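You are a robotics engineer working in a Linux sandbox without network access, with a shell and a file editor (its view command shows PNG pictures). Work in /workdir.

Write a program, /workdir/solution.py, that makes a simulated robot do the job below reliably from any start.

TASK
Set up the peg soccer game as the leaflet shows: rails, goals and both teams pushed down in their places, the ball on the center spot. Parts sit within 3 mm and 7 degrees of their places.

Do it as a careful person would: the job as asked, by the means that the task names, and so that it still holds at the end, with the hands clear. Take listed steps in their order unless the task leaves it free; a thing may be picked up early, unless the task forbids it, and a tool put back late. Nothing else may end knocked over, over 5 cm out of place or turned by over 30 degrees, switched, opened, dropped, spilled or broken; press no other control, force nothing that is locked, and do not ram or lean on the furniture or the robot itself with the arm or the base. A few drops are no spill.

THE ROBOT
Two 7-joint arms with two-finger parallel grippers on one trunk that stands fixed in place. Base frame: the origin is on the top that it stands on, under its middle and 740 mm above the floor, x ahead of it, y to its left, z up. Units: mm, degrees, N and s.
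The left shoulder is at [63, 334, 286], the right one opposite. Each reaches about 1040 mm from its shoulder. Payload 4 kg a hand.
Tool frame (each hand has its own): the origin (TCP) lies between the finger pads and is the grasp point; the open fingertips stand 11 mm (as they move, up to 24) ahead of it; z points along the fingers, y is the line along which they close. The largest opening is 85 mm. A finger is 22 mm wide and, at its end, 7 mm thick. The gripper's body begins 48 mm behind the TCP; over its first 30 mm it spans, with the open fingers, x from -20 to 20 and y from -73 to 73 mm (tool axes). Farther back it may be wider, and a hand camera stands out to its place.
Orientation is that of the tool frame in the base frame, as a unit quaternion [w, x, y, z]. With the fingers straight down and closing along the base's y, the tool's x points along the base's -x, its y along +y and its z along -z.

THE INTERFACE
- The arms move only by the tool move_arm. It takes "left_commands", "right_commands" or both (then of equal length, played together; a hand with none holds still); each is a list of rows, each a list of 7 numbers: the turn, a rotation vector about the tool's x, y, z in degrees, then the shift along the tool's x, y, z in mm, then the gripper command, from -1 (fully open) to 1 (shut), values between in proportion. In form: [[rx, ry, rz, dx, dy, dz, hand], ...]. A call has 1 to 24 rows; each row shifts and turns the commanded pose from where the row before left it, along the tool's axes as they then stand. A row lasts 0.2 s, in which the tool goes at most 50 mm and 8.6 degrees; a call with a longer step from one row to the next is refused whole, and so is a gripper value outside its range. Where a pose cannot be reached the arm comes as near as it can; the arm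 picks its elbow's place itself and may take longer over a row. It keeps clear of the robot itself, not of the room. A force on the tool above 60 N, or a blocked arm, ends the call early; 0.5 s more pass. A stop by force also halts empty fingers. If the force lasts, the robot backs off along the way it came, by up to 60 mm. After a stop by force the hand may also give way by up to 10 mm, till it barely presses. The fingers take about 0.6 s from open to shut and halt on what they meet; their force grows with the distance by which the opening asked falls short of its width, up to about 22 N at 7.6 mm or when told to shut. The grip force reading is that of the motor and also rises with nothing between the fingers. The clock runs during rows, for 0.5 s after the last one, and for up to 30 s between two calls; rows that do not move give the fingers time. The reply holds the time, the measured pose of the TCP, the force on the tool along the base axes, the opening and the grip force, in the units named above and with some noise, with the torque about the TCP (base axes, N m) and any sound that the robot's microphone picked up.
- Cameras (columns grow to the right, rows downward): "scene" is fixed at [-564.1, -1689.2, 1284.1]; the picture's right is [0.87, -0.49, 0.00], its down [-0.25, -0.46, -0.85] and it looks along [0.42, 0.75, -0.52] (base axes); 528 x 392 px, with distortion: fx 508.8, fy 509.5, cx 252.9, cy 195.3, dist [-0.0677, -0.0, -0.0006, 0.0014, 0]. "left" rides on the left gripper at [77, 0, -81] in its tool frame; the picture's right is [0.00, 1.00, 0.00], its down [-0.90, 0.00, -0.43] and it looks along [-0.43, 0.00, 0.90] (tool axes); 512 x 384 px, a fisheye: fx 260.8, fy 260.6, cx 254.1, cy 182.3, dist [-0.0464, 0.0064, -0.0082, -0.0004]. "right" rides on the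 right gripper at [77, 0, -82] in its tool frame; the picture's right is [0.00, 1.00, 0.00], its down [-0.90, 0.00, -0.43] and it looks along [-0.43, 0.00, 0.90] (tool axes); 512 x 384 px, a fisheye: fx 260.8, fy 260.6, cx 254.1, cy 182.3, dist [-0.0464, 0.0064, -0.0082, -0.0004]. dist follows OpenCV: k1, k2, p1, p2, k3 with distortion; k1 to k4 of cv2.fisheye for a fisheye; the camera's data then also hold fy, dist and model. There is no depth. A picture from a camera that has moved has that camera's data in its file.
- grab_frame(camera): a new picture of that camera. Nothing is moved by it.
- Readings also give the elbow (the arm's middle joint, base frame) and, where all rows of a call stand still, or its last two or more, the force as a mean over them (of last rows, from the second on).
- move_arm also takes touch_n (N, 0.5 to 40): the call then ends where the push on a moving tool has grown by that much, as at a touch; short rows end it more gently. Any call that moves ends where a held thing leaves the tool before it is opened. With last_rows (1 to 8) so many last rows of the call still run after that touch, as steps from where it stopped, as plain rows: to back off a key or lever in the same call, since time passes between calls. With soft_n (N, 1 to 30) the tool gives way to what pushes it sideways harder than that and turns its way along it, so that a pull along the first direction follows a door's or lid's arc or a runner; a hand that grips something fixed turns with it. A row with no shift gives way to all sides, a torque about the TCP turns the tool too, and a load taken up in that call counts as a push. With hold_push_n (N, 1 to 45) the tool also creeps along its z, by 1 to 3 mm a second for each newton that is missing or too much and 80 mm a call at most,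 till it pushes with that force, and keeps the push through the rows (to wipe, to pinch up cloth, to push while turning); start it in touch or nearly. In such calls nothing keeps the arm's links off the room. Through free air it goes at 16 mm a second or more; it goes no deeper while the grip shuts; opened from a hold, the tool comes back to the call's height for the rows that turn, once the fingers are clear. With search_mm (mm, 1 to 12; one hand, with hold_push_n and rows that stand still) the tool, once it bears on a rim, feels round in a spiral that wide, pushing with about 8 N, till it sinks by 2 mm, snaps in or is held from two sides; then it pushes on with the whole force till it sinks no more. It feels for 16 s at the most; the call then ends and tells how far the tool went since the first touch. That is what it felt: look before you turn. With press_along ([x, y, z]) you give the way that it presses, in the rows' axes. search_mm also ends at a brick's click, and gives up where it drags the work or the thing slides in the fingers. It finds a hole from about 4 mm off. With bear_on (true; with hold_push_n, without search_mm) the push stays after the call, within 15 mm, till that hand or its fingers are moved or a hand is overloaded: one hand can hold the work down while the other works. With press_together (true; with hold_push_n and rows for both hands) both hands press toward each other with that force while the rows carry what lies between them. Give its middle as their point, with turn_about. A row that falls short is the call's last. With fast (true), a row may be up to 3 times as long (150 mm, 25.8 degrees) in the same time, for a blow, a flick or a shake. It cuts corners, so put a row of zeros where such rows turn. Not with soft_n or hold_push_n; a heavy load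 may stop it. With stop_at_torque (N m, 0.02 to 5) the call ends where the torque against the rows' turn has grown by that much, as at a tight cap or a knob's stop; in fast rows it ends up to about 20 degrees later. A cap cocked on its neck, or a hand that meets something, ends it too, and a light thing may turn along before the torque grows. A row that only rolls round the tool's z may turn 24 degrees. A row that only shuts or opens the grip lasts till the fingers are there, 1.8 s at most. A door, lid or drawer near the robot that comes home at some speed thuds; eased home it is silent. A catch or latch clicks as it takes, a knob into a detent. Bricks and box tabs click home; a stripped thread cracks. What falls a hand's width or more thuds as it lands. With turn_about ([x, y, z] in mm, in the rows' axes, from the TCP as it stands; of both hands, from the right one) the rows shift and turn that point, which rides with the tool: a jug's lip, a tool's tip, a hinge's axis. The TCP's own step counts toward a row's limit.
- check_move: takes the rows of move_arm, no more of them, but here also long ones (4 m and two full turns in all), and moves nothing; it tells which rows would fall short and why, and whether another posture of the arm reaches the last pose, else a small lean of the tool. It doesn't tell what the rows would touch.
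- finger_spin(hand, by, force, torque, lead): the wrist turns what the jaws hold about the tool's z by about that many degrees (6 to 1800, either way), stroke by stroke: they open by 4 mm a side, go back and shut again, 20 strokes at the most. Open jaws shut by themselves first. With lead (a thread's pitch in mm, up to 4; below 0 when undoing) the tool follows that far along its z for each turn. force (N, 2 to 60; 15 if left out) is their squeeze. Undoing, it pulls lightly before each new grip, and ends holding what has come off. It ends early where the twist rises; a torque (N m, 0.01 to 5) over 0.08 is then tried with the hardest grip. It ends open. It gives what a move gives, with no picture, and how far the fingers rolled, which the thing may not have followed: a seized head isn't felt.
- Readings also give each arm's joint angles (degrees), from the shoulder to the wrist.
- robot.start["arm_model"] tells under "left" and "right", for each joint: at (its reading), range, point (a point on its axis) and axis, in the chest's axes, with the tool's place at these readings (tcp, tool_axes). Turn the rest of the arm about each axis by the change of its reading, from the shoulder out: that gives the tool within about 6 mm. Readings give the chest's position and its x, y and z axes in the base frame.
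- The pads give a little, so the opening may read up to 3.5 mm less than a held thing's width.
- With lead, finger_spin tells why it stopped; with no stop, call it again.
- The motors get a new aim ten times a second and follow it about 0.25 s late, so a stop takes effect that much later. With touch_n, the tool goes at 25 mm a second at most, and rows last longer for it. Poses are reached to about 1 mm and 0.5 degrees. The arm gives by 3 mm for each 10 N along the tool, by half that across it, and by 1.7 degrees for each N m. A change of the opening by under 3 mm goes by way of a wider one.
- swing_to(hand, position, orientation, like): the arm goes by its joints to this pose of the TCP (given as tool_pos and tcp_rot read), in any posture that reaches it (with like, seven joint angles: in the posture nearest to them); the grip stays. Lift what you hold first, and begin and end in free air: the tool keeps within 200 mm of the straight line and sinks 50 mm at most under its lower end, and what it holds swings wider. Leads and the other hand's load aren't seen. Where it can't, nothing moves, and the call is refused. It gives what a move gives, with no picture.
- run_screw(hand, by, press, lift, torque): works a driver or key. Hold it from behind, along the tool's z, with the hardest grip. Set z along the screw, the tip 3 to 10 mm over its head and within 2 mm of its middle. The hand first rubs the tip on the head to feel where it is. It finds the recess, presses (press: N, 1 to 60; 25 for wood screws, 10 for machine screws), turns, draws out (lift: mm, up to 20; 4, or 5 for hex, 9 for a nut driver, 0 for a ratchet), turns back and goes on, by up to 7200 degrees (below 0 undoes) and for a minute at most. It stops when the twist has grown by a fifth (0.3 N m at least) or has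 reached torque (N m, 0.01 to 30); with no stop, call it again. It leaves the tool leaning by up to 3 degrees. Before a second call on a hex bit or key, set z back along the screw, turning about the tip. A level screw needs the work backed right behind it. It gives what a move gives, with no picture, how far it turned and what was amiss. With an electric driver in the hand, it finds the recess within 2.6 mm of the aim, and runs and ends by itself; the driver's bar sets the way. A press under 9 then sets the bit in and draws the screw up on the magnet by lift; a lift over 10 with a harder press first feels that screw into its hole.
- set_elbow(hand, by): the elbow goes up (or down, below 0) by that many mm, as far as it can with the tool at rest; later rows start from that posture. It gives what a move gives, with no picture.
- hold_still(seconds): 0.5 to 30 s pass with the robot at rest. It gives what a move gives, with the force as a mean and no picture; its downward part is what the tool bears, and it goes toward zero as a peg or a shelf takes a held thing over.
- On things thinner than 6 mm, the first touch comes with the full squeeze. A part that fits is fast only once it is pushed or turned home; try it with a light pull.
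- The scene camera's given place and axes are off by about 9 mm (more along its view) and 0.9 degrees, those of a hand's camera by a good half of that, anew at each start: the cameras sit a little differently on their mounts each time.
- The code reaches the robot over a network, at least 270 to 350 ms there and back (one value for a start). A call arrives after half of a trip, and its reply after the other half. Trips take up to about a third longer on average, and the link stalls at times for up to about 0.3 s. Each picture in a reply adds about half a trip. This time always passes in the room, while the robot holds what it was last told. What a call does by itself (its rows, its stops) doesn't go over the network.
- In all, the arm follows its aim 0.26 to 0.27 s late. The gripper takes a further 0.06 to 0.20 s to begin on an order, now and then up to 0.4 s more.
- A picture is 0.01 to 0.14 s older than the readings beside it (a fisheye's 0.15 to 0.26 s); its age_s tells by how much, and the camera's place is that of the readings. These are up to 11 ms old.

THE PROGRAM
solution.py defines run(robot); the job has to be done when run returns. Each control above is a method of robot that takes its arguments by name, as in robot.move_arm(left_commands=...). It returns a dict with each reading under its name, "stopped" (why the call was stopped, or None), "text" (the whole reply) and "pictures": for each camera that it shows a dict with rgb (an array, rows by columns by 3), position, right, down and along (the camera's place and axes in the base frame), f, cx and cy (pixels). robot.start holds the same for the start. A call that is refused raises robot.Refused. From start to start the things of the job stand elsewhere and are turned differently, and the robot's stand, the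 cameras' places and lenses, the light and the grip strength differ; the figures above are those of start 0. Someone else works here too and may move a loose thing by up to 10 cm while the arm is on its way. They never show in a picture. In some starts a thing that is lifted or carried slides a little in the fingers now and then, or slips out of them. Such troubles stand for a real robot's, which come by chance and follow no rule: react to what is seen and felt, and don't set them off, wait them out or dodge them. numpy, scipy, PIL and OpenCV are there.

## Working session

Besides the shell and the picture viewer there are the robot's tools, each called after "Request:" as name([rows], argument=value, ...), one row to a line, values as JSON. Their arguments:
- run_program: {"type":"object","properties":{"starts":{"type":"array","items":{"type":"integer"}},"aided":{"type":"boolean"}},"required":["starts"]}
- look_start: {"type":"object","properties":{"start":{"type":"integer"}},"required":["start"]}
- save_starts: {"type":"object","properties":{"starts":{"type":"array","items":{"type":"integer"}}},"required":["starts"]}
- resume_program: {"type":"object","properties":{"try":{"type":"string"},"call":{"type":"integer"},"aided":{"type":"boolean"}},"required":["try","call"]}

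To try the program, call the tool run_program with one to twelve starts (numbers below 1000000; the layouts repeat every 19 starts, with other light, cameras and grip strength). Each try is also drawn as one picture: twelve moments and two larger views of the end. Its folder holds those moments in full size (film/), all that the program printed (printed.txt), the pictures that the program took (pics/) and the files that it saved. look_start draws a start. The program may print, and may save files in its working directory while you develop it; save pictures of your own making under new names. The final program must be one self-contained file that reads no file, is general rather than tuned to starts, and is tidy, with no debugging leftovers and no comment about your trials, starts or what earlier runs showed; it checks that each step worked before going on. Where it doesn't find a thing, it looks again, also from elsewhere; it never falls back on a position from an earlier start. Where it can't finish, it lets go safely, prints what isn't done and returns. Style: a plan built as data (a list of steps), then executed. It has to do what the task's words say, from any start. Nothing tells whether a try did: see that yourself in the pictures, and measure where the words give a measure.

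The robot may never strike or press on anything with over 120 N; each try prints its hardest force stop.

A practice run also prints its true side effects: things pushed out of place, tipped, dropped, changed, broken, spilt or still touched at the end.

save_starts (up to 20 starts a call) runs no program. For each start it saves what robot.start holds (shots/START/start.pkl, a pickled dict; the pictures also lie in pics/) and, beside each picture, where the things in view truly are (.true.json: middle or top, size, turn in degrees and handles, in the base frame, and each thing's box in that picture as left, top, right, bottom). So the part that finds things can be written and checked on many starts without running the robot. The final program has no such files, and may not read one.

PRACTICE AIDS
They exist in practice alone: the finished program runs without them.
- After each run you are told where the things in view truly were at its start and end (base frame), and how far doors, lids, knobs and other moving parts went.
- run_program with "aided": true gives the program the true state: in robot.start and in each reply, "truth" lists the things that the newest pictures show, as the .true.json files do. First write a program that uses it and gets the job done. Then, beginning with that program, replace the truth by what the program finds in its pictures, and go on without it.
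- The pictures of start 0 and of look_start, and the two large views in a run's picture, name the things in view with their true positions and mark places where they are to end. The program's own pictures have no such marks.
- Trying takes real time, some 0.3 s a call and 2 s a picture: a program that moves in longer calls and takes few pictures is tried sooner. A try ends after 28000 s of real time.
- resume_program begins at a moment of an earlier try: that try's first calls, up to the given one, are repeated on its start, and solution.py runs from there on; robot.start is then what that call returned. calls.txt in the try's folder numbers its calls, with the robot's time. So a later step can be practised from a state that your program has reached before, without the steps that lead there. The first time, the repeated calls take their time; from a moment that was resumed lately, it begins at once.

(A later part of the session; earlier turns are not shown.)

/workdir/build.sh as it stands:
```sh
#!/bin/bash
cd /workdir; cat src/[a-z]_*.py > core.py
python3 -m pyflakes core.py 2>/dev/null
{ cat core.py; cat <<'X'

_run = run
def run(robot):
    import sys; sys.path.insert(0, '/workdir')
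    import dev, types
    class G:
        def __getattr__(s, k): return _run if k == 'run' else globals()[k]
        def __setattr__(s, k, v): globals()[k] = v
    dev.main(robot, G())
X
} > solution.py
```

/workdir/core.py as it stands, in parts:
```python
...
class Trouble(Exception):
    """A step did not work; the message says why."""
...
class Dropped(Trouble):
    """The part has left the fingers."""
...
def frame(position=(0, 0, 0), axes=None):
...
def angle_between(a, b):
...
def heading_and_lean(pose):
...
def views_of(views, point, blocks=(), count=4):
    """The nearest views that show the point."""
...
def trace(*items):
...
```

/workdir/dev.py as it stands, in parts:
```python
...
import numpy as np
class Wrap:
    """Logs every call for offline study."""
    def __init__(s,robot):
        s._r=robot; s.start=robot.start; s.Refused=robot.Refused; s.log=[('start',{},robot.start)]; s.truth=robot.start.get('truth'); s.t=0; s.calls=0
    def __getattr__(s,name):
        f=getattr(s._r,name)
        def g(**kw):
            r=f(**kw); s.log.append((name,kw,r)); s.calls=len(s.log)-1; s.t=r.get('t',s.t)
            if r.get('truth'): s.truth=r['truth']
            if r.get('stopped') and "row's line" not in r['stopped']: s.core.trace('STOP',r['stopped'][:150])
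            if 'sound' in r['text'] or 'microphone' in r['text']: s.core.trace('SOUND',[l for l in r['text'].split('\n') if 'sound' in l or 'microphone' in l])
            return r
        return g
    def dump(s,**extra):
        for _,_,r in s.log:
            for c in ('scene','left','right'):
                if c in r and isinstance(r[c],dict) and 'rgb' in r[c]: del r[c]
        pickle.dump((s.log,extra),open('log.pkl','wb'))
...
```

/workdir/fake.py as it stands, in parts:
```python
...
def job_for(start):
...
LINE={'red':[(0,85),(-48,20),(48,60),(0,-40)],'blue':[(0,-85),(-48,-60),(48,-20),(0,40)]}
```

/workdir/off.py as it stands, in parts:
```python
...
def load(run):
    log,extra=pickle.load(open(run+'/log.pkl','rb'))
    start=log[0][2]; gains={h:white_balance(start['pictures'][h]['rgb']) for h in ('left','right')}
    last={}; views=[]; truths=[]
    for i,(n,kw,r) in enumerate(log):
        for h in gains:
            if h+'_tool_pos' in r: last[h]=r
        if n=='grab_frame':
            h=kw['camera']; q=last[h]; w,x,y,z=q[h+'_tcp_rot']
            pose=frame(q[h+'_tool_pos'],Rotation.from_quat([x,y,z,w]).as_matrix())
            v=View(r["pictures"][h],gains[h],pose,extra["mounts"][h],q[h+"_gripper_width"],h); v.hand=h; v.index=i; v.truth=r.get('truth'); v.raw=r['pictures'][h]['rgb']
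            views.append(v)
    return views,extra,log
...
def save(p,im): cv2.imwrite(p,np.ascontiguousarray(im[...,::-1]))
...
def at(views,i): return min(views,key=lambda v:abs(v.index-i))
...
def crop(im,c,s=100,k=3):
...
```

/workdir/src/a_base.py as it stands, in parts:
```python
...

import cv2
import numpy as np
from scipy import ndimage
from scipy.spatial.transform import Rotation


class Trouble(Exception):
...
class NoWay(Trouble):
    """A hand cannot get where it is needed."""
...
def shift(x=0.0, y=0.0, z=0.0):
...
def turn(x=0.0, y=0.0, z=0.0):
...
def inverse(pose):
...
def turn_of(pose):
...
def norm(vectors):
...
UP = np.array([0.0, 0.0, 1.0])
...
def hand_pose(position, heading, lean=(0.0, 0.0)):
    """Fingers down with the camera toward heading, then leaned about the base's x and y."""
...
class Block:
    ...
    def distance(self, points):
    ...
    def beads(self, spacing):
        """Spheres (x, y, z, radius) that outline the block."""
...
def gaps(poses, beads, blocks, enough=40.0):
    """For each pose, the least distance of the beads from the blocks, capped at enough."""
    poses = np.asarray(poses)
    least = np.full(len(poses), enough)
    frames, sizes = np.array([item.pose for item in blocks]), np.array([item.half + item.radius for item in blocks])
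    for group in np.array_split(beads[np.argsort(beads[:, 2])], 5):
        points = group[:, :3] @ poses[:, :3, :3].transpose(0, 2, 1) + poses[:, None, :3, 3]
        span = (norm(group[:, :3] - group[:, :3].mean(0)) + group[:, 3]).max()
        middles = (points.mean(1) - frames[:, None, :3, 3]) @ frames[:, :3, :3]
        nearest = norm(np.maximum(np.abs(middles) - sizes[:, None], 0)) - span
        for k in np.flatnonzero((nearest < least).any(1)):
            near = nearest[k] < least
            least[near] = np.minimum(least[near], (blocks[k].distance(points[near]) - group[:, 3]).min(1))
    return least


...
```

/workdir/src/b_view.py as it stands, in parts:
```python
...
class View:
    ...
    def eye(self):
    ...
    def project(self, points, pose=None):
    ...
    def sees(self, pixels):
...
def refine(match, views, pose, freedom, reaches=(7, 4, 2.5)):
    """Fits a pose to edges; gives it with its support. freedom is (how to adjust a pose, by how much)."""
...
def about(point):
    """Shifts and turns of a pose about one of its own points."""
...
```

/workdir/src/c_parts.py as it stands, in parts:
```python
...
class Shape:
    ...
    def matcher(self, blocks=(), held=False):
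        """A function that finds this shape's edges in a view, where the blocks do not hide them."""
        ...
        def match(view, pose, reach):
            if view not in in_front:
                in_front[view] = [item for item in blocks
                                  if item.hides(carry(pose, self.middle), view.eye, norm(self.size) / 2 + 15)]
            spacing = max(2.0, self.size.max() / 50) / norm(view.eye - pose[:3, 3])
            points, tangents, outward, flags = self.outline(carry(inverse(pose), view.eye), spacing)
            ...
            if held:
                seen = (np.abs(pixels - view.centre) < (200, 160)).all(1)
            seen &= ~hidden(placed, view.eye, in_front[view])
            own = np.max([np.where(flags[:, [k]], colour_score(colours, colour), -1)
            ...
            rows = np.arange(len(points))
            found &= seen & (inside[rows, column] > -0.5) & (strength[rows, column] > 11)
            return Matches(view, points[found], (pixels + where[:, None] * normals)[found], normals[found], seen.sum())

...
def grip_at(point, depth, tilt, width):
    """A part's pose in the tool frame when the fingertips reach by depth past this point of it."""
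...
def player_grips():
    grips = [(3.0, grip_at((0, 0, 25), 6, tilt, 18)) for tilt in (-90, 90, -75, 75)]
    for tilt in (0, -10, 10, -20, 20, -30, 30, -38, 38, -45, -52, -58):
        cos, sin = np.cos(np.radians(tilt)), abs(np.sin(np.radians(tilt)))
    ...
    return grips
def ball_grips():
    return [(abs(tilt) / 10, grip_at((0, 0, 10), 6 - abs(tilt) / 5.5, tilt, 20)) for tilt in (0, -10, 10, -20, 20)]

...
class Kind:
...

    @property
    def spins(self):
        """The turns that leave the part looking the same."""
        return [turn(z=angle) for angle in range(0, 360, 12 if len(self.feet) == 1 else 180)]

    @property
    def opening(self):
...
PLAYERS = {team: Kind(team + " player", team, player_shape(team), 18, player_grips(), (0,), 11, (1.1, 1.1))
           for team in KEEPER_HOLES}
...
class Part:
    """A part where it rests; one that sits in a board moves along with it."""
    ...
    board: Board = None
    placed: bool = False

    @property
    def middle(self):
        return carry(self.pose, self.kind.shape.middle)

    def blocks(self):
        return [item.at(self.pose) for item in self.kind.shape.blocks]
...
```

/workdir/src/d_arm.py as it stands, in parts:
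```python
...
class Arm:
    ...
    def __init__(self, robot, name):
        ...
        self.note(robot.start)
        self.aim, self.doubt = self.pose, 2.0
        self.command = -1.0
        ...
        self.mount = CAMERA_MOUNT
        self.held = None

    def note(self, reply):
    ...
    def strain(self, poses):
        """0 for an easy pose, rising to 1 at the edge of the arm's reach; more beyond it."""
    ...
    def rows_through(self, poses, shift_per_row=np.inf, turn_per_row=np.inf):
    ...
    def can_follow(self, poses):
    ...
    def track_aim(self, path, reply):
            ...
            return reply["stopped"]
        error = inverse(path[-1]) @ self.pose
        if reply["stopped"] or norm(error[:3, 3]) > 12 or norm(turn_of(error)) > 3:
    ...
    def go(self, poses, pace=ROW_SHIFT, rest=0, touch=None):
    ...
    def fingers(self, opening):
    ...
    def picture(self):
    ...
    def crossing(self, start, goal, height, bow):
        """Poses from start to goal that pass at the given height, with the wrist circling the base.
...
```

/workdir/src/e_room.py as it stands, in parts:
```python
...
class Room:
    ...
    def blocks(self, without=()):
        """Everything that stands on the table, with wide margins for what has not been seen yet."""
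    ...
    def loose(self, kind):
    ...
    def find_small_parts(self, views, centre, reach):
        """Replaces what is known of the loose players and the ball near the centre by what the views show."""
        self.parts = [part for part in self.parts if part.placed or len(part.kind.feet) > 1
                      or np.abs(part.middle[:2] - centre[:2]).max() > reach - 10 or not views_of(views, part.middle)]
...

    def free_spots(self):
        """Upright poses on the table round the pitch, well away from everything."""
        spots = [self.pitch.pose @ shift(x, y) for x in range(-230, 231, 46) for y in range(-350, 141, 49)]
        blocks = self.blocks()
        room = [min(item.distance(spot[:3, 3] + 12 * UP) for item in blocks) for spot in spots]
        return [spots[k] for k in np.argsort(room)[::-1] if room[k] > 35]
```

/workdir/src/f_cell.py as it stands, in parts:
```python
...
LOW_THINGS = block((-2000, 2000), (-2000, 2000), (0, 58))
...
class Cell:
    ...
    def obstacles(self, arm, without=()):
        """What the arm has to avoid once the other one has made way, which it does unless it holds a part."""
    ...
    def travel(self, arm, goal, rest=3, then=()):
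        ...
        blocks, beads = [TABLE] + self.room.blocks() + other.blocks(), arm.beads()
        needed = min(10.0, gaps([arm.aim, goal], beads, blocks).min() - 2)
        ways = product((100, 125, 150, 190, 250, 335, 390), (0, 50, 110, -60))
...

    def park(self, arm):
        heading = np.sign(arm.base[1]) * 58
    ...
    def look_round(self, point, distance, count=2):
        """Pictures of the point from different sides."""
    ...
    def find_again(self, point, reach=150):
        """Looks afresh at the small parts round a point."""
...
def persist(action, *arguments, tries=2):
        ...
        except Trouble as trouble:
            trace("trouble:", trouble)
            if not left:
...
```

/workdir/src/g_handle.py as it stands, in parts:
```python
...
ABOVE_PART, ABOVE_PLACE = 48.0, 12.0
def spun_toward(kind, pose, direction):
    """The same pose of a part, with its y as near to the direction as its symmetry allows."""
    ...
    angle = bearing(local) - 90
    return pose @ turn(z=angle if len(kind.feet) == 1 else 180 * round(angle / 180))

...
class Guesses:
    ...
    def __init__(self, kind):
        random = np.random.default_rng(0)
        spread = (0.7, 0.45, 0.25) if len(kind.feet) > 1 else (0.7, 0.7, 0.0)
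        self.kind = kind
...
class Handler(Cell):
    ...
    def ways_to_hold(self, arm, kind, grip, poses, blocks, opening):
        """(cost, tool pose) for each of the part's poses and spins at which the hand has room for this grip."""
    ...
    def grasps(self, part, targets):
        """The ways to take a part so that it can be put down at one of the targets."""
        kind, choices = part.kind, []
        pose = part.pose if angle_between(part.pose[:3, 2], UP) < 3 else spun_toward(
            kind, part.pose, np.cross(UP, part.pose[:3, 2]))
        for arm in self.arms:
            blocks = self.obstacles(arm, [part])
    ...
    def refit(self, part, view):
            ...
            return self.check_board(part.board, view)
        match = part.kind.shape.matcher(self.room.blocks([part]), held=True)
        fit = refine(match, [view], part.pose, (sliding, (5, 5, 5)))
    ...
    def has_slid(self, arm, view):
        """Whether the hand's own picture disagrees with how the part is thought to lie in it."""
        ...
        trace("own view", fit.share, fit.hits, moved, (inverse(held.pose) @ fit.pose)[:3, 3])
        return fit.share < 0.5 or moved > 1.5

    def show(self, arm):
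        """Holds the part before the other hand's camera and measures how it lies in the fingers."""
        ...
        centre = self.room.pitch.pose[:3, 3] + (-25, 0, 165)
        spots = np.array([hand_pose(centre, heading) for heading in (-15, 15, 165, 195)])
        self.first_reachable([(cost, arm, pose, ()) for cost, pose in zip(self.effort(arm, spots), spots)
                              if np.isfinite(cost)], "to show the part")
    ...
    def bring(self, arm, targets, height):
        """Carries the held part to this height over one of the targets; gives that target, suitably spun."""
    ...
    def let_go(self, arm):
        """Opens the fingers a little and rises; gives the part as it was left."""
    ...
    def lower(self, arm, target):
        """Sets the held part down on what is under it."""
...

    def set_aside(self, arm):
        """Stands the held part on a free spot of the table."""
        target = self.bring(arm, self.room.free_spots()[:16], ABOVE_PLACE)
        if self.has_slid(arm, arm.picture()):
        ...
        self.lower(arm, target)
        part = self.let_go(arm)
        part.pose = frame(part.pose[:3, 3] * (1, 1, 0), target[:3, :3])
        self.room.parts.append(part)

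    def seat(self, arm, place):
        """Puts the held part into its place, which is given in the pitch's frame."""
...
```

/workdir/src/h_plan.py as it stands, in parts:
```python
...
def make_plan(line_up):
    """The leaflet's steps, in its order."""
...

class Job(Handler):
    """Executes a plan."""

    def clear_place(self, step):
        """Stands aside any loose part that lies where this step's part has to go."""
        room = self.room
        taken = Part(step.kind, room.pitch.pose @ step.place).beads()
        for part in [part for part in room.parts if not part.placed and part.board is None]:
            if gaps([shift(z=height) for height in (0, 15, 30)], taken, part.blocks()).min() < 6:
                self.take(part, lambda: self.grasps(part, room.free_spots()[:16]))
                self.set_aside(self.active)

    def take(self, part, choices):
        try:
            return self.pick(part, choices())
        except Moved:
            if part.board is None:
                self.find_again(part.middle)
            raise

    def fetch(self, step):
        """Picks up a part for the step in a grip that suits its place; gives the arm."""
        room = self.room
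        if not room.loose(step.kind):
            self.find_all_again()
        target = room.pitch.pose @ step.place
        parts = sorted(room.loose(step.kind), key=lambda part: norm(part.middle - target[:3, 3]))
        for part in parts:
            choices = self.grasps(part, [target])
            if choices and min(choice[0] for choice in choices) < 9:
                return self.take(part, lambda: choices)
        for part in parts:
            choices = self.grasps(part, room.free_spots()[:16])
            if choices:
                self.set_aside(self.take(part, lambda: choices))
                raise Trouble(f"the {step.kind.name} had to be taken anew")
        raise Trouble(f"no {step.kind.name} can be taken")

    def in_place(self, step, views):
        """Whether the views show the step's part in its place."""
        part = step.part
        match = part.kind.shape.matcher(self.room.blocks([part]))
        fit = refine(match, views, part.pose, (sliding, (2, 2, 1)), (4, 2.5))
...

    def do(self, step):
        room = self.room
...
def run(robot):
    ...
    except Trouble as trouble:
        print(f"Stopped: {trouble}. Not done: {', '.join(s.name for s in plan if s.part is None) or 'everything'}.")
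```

```bash
cd /workdir && cat > ed.py <<'E'
def sub(p,a,b):
    p='/workdir/src/'+p if '/' not in p else p
    s=open(p).read(); assert s.count(a)==1,(p,s.count(a),a); open(p,'w').write(s.replace(a,b))
def between(p,a,b,new):
    """replace from the start of a up to the start of b"""
    p='/workdir/src/'+p
    s=open(p).read(); i=s.index(a); j=s.index(b,i) if b else len(s); open(p,'w').write(s[:i]+new+s[j:])
E
python3 - <<'E'
from ed import *
sub('a_base.py','np.argsort(beads[:, 2])], 5)','np.argsort(beads[:, 2])], 1 + len(beads) // 150)')
# aim filter
sub('d_arm.py','self.aim, self.doubt = self.pose, 2.0','self.aim, self.doubt = self.pose, np.full(2, 2.0)')
between('d_arm.py','        error = inverse(path[-1]) @ self.pose','    def go(','''        length = norm(path[-1][:3, 3] - path[0][:3, 3])
        error = inverse(path[-1]) @ self.pose
        if reply["stopped"] or norm(error[:3, 3]) > 12 + length / 50 or norm(turn_of(error)) > 3:
            self.aim, self.doubt = self.pose, np.ones(2)
            return reply["stopped"] or "it fell short"
        self.aim = path[-1]
        if norm(self.force) < 2.5 and not np.allclose(path[0], path[-1]):
            noise = 0.6 if norm(path[-1][:3, 3] - path[max(len(path) - 6, 0)][:3, 3]) < 25 else 3.0
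            self.doubt = self.doubt + (0.02 + (length / 130) ** 2, 0.02)
            gains = self.doubt / (self.doubt + noise)
            self.aim = self.aim @ shift(*(gains[0] * error[:3, 3])) @ turn(*(gains[1] * turn_of(error)))
            self.doubt = self.doubt * (1 - gains)
        return None

''')
# travel
between('f_cell.py','        needed = min(10.0','    def park(','''        least = min(3.0, gaps([arm.aim, goal], beads, blocks).min() - 1)
        ways = product((14, 5), (100, 125, 150, 190, 250, 335, 390), (0, 50, 110, -60))
        lowest = min(arm.aim[2, 3], goal[2, 3])
        for wanted, height, bow in sorted(ways, key=lambda way: max(way[1], lowest) + abs(way[2]) - 30 * way[0]):
            poses = arm.crossing(arm.aim, goal, height, bow)
            if gaps(poses[:-1], beads, blocks + [LOW_THINGS]).min() < wanted:
                continue
            dense = np.array(arm.rows_through(poses, 16)[0])
            if (arm.strain(dense).max() < max(1.15, arm.strain([arm.aim])[0] + 0.05)
                    and gaps(dense, beads, blocks).min() >= least):
                if arm.can_follow([*poses, *then]):
                    if poses[-2][2, 3] > goal[2, 3] + 5:
                        arm.go(poses[:-1], rest=1)
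                        return arm.go([goal], 20, rest=rest)
                    return arm.go(poses, rest=rest)
                if not arm.can_follow([*arm.crossing(arm.aim, goal, 335, 0), *then]):
                    break
        raise NoWay(f"the {arm.name} hand finds no clear way")

''')
# held matcher
sub('c_parts.py','''                seen = (np.abs(pixels - view.centre) < (200, 160)).all(1)
''','''                seen = (np.abs(pixels - view.centre) < (200, 160)).all(1) & view.sees(pixels + 4 * normals)
''')
sub('c_parts.py','(inside[rows, column] > -0.5) &','((inside[rows, column] > -0.5) | held) &')
sub('g_handle.py','''        spots = np.array([hand_pose(centre, heading) for heading in (-15, 15, 165, 195)])
''','''        angle = 15 if len(held.kind.feet) > 1 else 45
        spots = np.array([hand_pose(centre, heading) for heading in (-angle, angle, 180 - angle, 180 + angle)])
''')
sub('c_parts.py','''    return [(abs(tilt) / 10, grip_at((0, 0, 10), 6 - abs(tilt) / 5.5, tilt, 20)) for tilt in (0, -10, 10, -20, 20)]''',
'''    return [(abs(tilt) / 10 + abs(aside) / 4, grip_at((aside, 0, 10), 6 - abs(tilt) / 5.5, tilt, 20))
            for tilt in (0, -10, 10, -20, 20) for aside in (0, -5, 5)]''')
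between('e_room.py','    def free_spots(',None,'''    def free_spots(self):
        """Upright poses on the table round the pitch, well away from everything and from the table's edge."""
        spots = [self.pitch.pose @ shift(x, y) for x in range(-230, 231, 23) for y in range(-335, 141, 25)]
        points = np.array([spot[:3, 3] + 12 * UP for spot in spots])
        room = np.min([item.distance(points) for item in self.blocks()], 0)
        merit = np.minimum(room, 70) - norm(points - self.pitch.pose[:3, 3]) / 10
        chosen = []
        for k in np.argsort(-merit):
            if room[k] > 35 and all(norm(points[k] - points[other]) > 45 for other in chosen):
                chosen.append(k)
        return [spots[k] for k in chosen[:14]]
''')
s=open('src/g_handle.py').read().replace('free_spots()[:16]','free_spots()'); open('src/g_handle.py','w').write(s)
s=open('src/h_plan.py').read().replace('free_spots()[:16]','free_spots()'); open('src/h_plan.py','w').write(s)
sub('/workdir/dev.py',"r=f(**kw); s.log.append((name,kw,r));","r=f(**kw); s.log.append((name,kw,slim(r)));")
sub('/workdir/dev.py',"class Wrap:",'''import cv2
def slim(r):
    r={k:v for k,v in r.items() if k not in ('scene','left','right')}
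    if r.get('pictures'): r['pictures']={c:{**p,'rgb':cv2.imencode('.png',p['rgb'])[1]} for c,p in r['pictures'].items()}
    return r
class Wrap:''')
sub('/workdir/off.py',"        if n=='grab_frame':\n","        if n=='grab_frame':\n            for p in r['pictures'].values():\n                if p['rgb'].ndim<3: p['rgb']=cv2.imdecode(p['rgb'],1)\n")
E
./build.sh; cat > t3.py <<'E'
from off import *
for run,idx in (('runs/013_start0',(244,265,289,327,372,448,581,616)),('runs/013_start13',(238,259,283,359,396,433)),):
  views,extra,log=load(run)
  for i in idx:
    v=at(views,i); fits=[]
    for tilt in (0,10,-10,20,-20):
      for gg in [g for c,g in player_grips() if abs(c-abs(tilt)/12)<1e-6]:
        fits.append(refine(PLAYERS['red' if i<320+20*(run[-1]=='0') else 'blue'].shape.matcher(held=True),[v],v.tool@gg,(about((0,0,25)),(1,1,1,.3,1,.3))))
    print(i,sorted({(round(f.share,2),int(f.hits)) for f in fits})[::-1])
E
python3 t3.py
```

```text
244 [(np.float64(0.91), 20), (np.float64(0.74), 14), (np.float64(0.57), 12), (np.float64(0.5), 13), (np.float64(0.35), 6)]
265 [(np.float64(0.9), 18), (np.float64(0.46), 11), (np.float64(0.41), 11), (np.float64(0.41), 9), (np.float64(0.28), 5)]
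289 [(np.float64(0.89), 17), (np.float64(0.5), 13), (np.float64(0.48), 10), (np.float64(0.37), 7), (np.float64(0.06), 1)]
327 [(np.float64(0.95), 19), (np.float64(0.7), 16), (np.float64(0.52), 11), (np.float64(0.32), 9), (np.float64(0.16), 3)]
372 [(np.float64(0.85), 17), (np.float64(0.68), 13), (np.float64(0.58), 15), (np.float64(0.18), 3), (np.float64(0.17), 3)]
448 [(np.float64(0.95), 19), (np.float64(0.55), 11), (np.float64(0.52), 12), (np.float64(0.41), 11), (np.float64(0.06), 1)]
581 [(np.float64(0.89), 17), (np.float64(0.46), 11), (np.float64(0.45), 9), (np.float64(0.36), 10), (np.float64(0.33), 6)]
616 [(np.float64(1.0), 18), (np.float64(0.83), 15), (np.float64(0.37), 7), (np.float64(0.18), 4), (np.float64(0.08), 2)]
238 [(np.float64(0.9), 18), (np.float64(0.76), 13), (np.float64(0.42), 8), (np.float64(0.26), 6), (np.float64(0.19), 5)]
259 [(np.float64(0.95), 18), (np.float64(0.65), 13), (np.float64(0.4), 10), (np.float64(0.19), 3), (np.float64(0.1), 2)]
283 [(np.float64(0.55), 11), (np.float64(0.4), 8), (np.float64(0.36), 5), (np.float64(0.25), 4), (np.float64(0.2), 5)]
359 [(np.float64(0.9), 19), (np.float64(0.65), 13), (np.float64(0.46), 12), (np.float64(0.41), 7), (np.float64(0.26), 5)]
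396 [(np.float64(0.95), 18), (np.float64(0.54), 13), (np.float64(0.38), 8), (np.float64(0.37), 10), (np.float64(0.31), 5)]
433 [(np.float64(0.89), 17), (np.float64(0.78), 14), (np.float64(0.59), 13), (np.float64(0.4), 10), (np.float64(0.07), 1)]
```

```bash
cd /workdir && python3 - <<'E'
from ed import *
sub('g_handle.py','matcher(self.room.blocks([part]), held=True)','matcher(self.room.blocks([part]))')
sub('g_handle.py','fit.share < 0.5 or moved > 1.5','fit.share < 0.6 or moved > 1.5')
between('g_handle.py','    def set_aside(','    def seat(','''    def set_down(self, arm, spots):
        """Puts the held part down on one of the spots."""
        target = self.bring(arm, spots, ABOVE_PLACE)
        if self.has_slid(arm, arm.picture()):
            self.show(arm)
            target = self.bring(arm, spots, ABOVE_PLACE)
        self.lower(arm, target)
        part = self.let_go(arm)
        part.pose = frame((*part.pose[:2, 3], target[2, 3]), target[:3, :3])
        part.set_aside = True
        self.room.parts.append(part)

''')
sub('c_parts.py','''    placed: bool = False
''','''    placed: bool = False
    set_aside: bool = False

    @property
    def upright(self):
        return angle_between(self.pose[:3, 2], UP) < 3
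''')
sub('c_parts.py','''    @property
    def spins(self):''','''    @property
    def round(self):
        return len(self.feet) == 1

    @property
    def spins(self):''')
sub('c_parts.py','12 if len(self.feet) == 1 else 180','12 if self.round else 180')
sub('c_parts.py','''    grips = [(3.0, grip_at((0, 0, 25), 6, tilt, 18)) for tilt in (-90, 90, -75, 75)]
''','''    grips = [(2 + abs(z - 25) / 8 + abs(abs(tilt) - 90) / 15, grip_at((0, 0, z), 6 - abs(abs(tilt) - 90) / 6, tilt, 18))
             for tilt in (-90, 90, -75, 75) for z in (25, 17, 33)]
''')
s=open('src/g_handle.py').read().replace('len(kind.feet) == 1','kind.round').replace('if len(kind.feet) > 1 else (0.7, 0.7, 0.0)','if not kind.round else (0.7, 0.7, 0.0)').replace('15 if len(held.kind.feet) > 1 else 45','45 if held.kind.round else 15')
s=s.replace('''        pose = part.pose if angle_between(part.pose[:3, 2], UP) < 3 else spun_toward(
            kind, part.pose, np.cross(UP, part.pose[:3, 2]))
''','''        pose = part.pose if part.upright else spun_toward(kind, part.pose, np.cross(UP, part.pose[:3, 2]))
''')
open('src/g_handle.py','w').write(s)
sub('e_room.py','len(part.kind.feet) > 1','not part.kind.round')
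between('h_plan.py','class Job(','    def in_place(','''class Job(Handler):
    """Executes a plan."""

    def take(self, part, choices):
        """Picks the part up and gives the arm, or None if no hand gets there."""
        try:
            return self.pick(part, choices) if choices else None
        except NoWay:
            return None
        except Moved:
            if part.board is None:
                self.find_again(part.middle)
            raise

    def move_aside(self, part):
        """Stands a player or the ball on a free spot, or else lays it there so that it can be stood up next."""
        spots = self.room.free_spots()
        arm = self.take(part, self.grasps(part, spots))
        if not arm and not part.upright and not part.set_aside:
            lying = [spot @ shift(z=9) @ turn(z=yaw) @ turn(y=90) @ shift(z=-25)
                     for spot in spots[:3] for yaw in range(0, 360, 45)]
            spots = [pose for pose in lying if self.grasps(Part(part.kind, pose), spots[3:6])]
            arm = spots and self.take(part, self.grasps(part, spots))
        if arm:
            self.set_down(arm, spots)
        return bool(arm)

    def small_parts_near(self, beads, within):
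        """The loose players and balls that are so near to the beads, nearest first."""
        parts = {part: gaps([np.eye(4)], beads, part.blocks(), within)[0]
                 for part in self.room.parts if part.kind.round and not part.placed}
        return sorted((part for part in parts if parts[part] < within), key=parts.get)

    def fetch(self, step):
        """Picks up a part for the step in a grip that suits its place, making room first if need be; gives the arm."""
        room = self.room
        for _ in range(8):
            if not room.loose(step.kind):
                self.find_all_again()
            goal = Part(step.kind, room.pitch.pose @ step.place)
            parts = sorted(room.loose(step.kind), key=lambda part: norm(part.middle - goal.middle))
            if not parts:
                raise Trouble(f"no {step.kind.name} is to be found")
            if any(self.move_aside(part) for part in self.small_parts_near(goal.beads(), 6)):
                continue
            for part in parts:
                arm = self.take(part, [choice for choice in self.grasps(part, [goal.pose]) if choice[0] < 9])
                if arm:
                    return arm
            near = self.small_parts_near(np.vstack([part.beads() for part in (*parts, goal)]), 70)
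            if not any(self.move_aside(part) for part in near if not (part.set_aside and part.upright)):
                break
        raise Trouble(f"no {step.kind.name} can be taken to its place")

''')
between('h_plan.py','    def do(self, step):','        self.let_go(arm)\n        step.part','''    def look_for_dropped(self, arm, kind):
        point = arm.pose[:3, 3]
        arm.fingers(kind.opening)
        if not kind.round:
            for distance in (330, 230):
                self.look_round(np.array([*point[:2], 20]), distance, 4)
            raise SystemError("dropped")
        self.find_again(point, 200)

    def do(self, step):
        room = self.room
        try:
            arm = self.fetch(step)
            try:
                self.seat(arm, step.place)
            except Trouble:
                if arm.held and step.kind.round:
                    self.set_down(arm, room.free_spots())
                raise
        except Dropped as drop:
            self.look_for_dropped(*drop.args[1:])
            raise
''')
sub('d_arm.py','''                self.held = None
                raise Dropped(f"the part slipped out of the {self.name} hand")''','''                kind, self.held = self.held.kind, None
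                raise Dropped(f"the {kind.name} slipped out of the {self.name} hand", self, kind)''')
sub('f_cell.py','trace("trouble:", trouble)','trace("trouble:", trouble.args[0])')
sub('h_plan.py','{trouble}.','{trouble.args[0]}.')
E
./build.sh
cat > t_plan.py <<'E'
import sys,time
from fake import *
class Sim(Job):
    def pick(s,part,choices):
        c=min(choices,key=lambda c:c[0]); arm=c[1]; s.active=arm; s.room.parts.remove(part); arm.held=Part(part.kind,c[4])
        s.note=f'{part.kind.name} {part.middle.round()} {arm.name} cost {c[0]:.1f} lean {norm(heading_and_lean(c[2])[1]):.0f}'; return arm
    def set_down(s,arm,spots):
        h=arm.held; w=s.ways_to_hold(arm,h.kind,h.pose,spots,s.obstacles(arm),h.kind.width+10)
        p=Part(h.kind,w[0][1]@h.pose,set_aside=True); s.room.parts.append(p); arm.held=None; print('     ASIDE',s.note,'->',p.middle.round(),p.upright)
    def find_all_again(s): pass
def plan_all(j,steps):
    r=j.room
    for step in steps:
        t0=time.time()
        try: arm=j.fetch(step); arm.held=None; print('  ',step.name,j.note,f'{time.time()-t0:.1f}s')
        except Trouble as e: print('  FAIL',step.name,e,[p.middle for p in r.loose(step.kind)])
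        r.parts.append(Part(step.kind,r.pitch.pose@step.place,r.pitch,True))
if __name__=='__main__':
  for s in map(int,sys.argv[1:]):
    j=job_for(s); j.__class__=Sim; print('== start',s)
    plan_all(j,make_plan(LINE))
E
(python3 t_plan.py 1 2 5 6 7 8 9 > v/p1.txt &  python3 t_plan.py 4 11 12 14 16 17 18 > v/p2.txt; wait); grep -h -E "==|FAIL|ASIDE" v/p1.txt v/p2.txt | grep -v 'to be found'
```

```text
== start 1
== start 2
     ASIDE red player [ 456. -166.   20.] right cost 3.5 lean 42 -> [ 595. -340.   27.] True
== start 5
     ASIDE red player [ 515. -320.    9.] right cost 3.8 lean 0 -> [181.  83.   9.] False
== start 6
  FAIL blue player at (0, 40) no blue player can be taken to its place [array([ 448.9 , -166.05,   19.09])]
  FAIL ball on the center spot no ball can be taken to its place [array([ 494., -176.,   10.])]
== start 7
== start 8
== start 9
== start 4
== start 11
== start 12
     ASIDE red player [ 357. -375.    9.] left cost 9.6 lean 32 -> [ 457. -390.   27.] True
== start 14
     ASIDE blue player [ 286. -326.    9.] left cost 5.9 lean 0 -> [181. -63.   9.] False
== start 16
     ASIDE blue player [ 566. -344.   27.] right cost 0.6 lean 0 -> [181.  35.  27.] True
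  FAIL red player at (0, -40) no red player can be taken to its place [array([ 568.  , -273.  ,   27.15])]
== start 17
== start 18
```

```bash
cd /workdir && grep -A18 -E "== start (6|16) " summ.txt | grep -vE "rail|goal" | cut -c1-120; cat > t3.py <<'E'
from off import *
import json
ims=[]
for f in ('shots/16/pics/000_left.png','shots/16/pics/000_right.png','shots/16/pics/000_scene.png'):
    im=cv2.imread(f)[...,::-1]; ims.append(im[:384,:512])
views,extra,log=load('runs/010_start6')
for v in views_of(views,np.array([460,-170,20.]),count=3):
    ims.append(cv2.resize(crop(v.raw,v.project(np.array([465,-170,20.])),128,1),(512,512),interpolation=cv2.INTER_CUBIC)[64:448])
save('v/m.png',np.vstack([np.hstack(ims[:3]),np.hstack(ims[3:])]))
E
python3 t3.py
```

```text
== start 6 L [441.8, 127.4, 331.5] [0.0, 0.0, 1.0, -0.001] R [452.5, -301.0, 315.8] [0.0, 0.0, 1.0, 0.0] chest [-0.1, -0
    blue peg player [184.0, -128.0, 27.0] [18.0, 18.0, 54.0] 7.0 0 [0.0, 54.0] 
    blue peg player [291.0, -321.0, 27.0] [18.0, 18.0, 54.0] -80.0 0 [0.0, 54.0] 
    blue peg player [435.0, -385.0, 27.0] [18.0, 18.0, 54.0] 174.0 0 [0.0, 54.0] 
    blue peg player [449.0, -166.0, 19.0] [18.0, 18.0, 54.0] -156.0 52 [-7.0, 45.0] 
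    red peg player [223.0, -28.0, 27.0] [18.0, 18.0, 54.0] 155.0 0 [0.0, 54.0] 
    red peg player [237.0, -328.0, 27.0] [18.0, 18.0, 54.0] -109.0 0 [0.0, 54.0] 
    red peg player [444.0, -345.0, 27.0] [18.0, 18.0, 54.0] 154.0 0 [0.0, 54.0] 
    red peg player [499.0, 66.0, 27.0] [18.0, 18.0, 54.0] 97.0 0 [0.0, 54.0] 
    team stand [365.0, -235.0, 8.0] [90.0, 300.0, 16.0] -90.0 0 [0.0, 16.0] 
    white wooden ball [494.0, -176.0, 10.0] [20.0, 20.0, 20.0] 174.0 0 [0.0, 20.0] 
== start 7 L [543.1, -16.2, 301.3] [0.0, 0.0, 1.0, 0.0] R [463.4, -422.8, 268.1] [0.0, -0.001, 1.0, 0.0] chest [-0.1, 0.
    blue peg player [476.0, -361.0, 27.0] [18.0, 18.0, 54.0] -71.0 0 [0.0, 54.0] 
--
== start 16 L [541.6, -44.3, 296.3] [0.0, -0.001, 1.0, 0.0] R [447.1, -401.6, 323.3] [0.0, -0.001, 1.0, 0.0] chest [-0.1
    blue peg player [105.0, -242.0, 27.0] [18.0, 18.0, 54.0] -44.0 0 [0.0, 54.0] 
    blue peg player [147.0, -294.0, 27.0] [18.0, 18.0, 54.0] -146.0 0 [0.0, 54.0] 
    blue peg player [309.0, -395.0, 27.0] [18.0, 18.0, 54.0] -161.0 0 [0.0, 54.0] 
    blue peg player [566.0, -344.0, 27.0] [18.0, 18.0, 54.0] -60.0 0 [0.0, 54.0] 
    peg soccer leaflet [597.0, 29.0, 133.0] [420.0, 193.0, 265.0] -92.0 0 [0.0, 265.0] 
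    red peg player [117.0, -146.0, 27.0] [18.0, 18.0, 54.0] -95.0 0 [0.0, 54.0] 
    red peg player [204.0, -207.0, 27.0] [18.0, 18.0, 54.0] 121.0 0 [0.0, 54.0] 
    red peg player [410.0, -392.0, 27.0] [18.0, 18.0, 54.0] 60.0 0 [0.0, 54.0] 
    red peg player [568.0, -273.0, 27.0] [18.0, 18.0, 54.0] 62.0 0 [0.0, 54.0] 
    white wooden ball [482.0, -340.0, 10.0] [20.0, 20.0, 20.0] 156.0 0 [0.0, 20.0] 
== start 17 L [455.0, 67.1, 256.4] [0.0, -0.001, 1.0, 0.0] R [500.4, -467.0, 284.2] [0.001, -0.001, 1.0, 0.0] chest [-0.
    blue peg player [102.0, -160.0, 27.0] [18.0, 18.0, 54.0] -26.0 0 [0.0, 54.0] 
```

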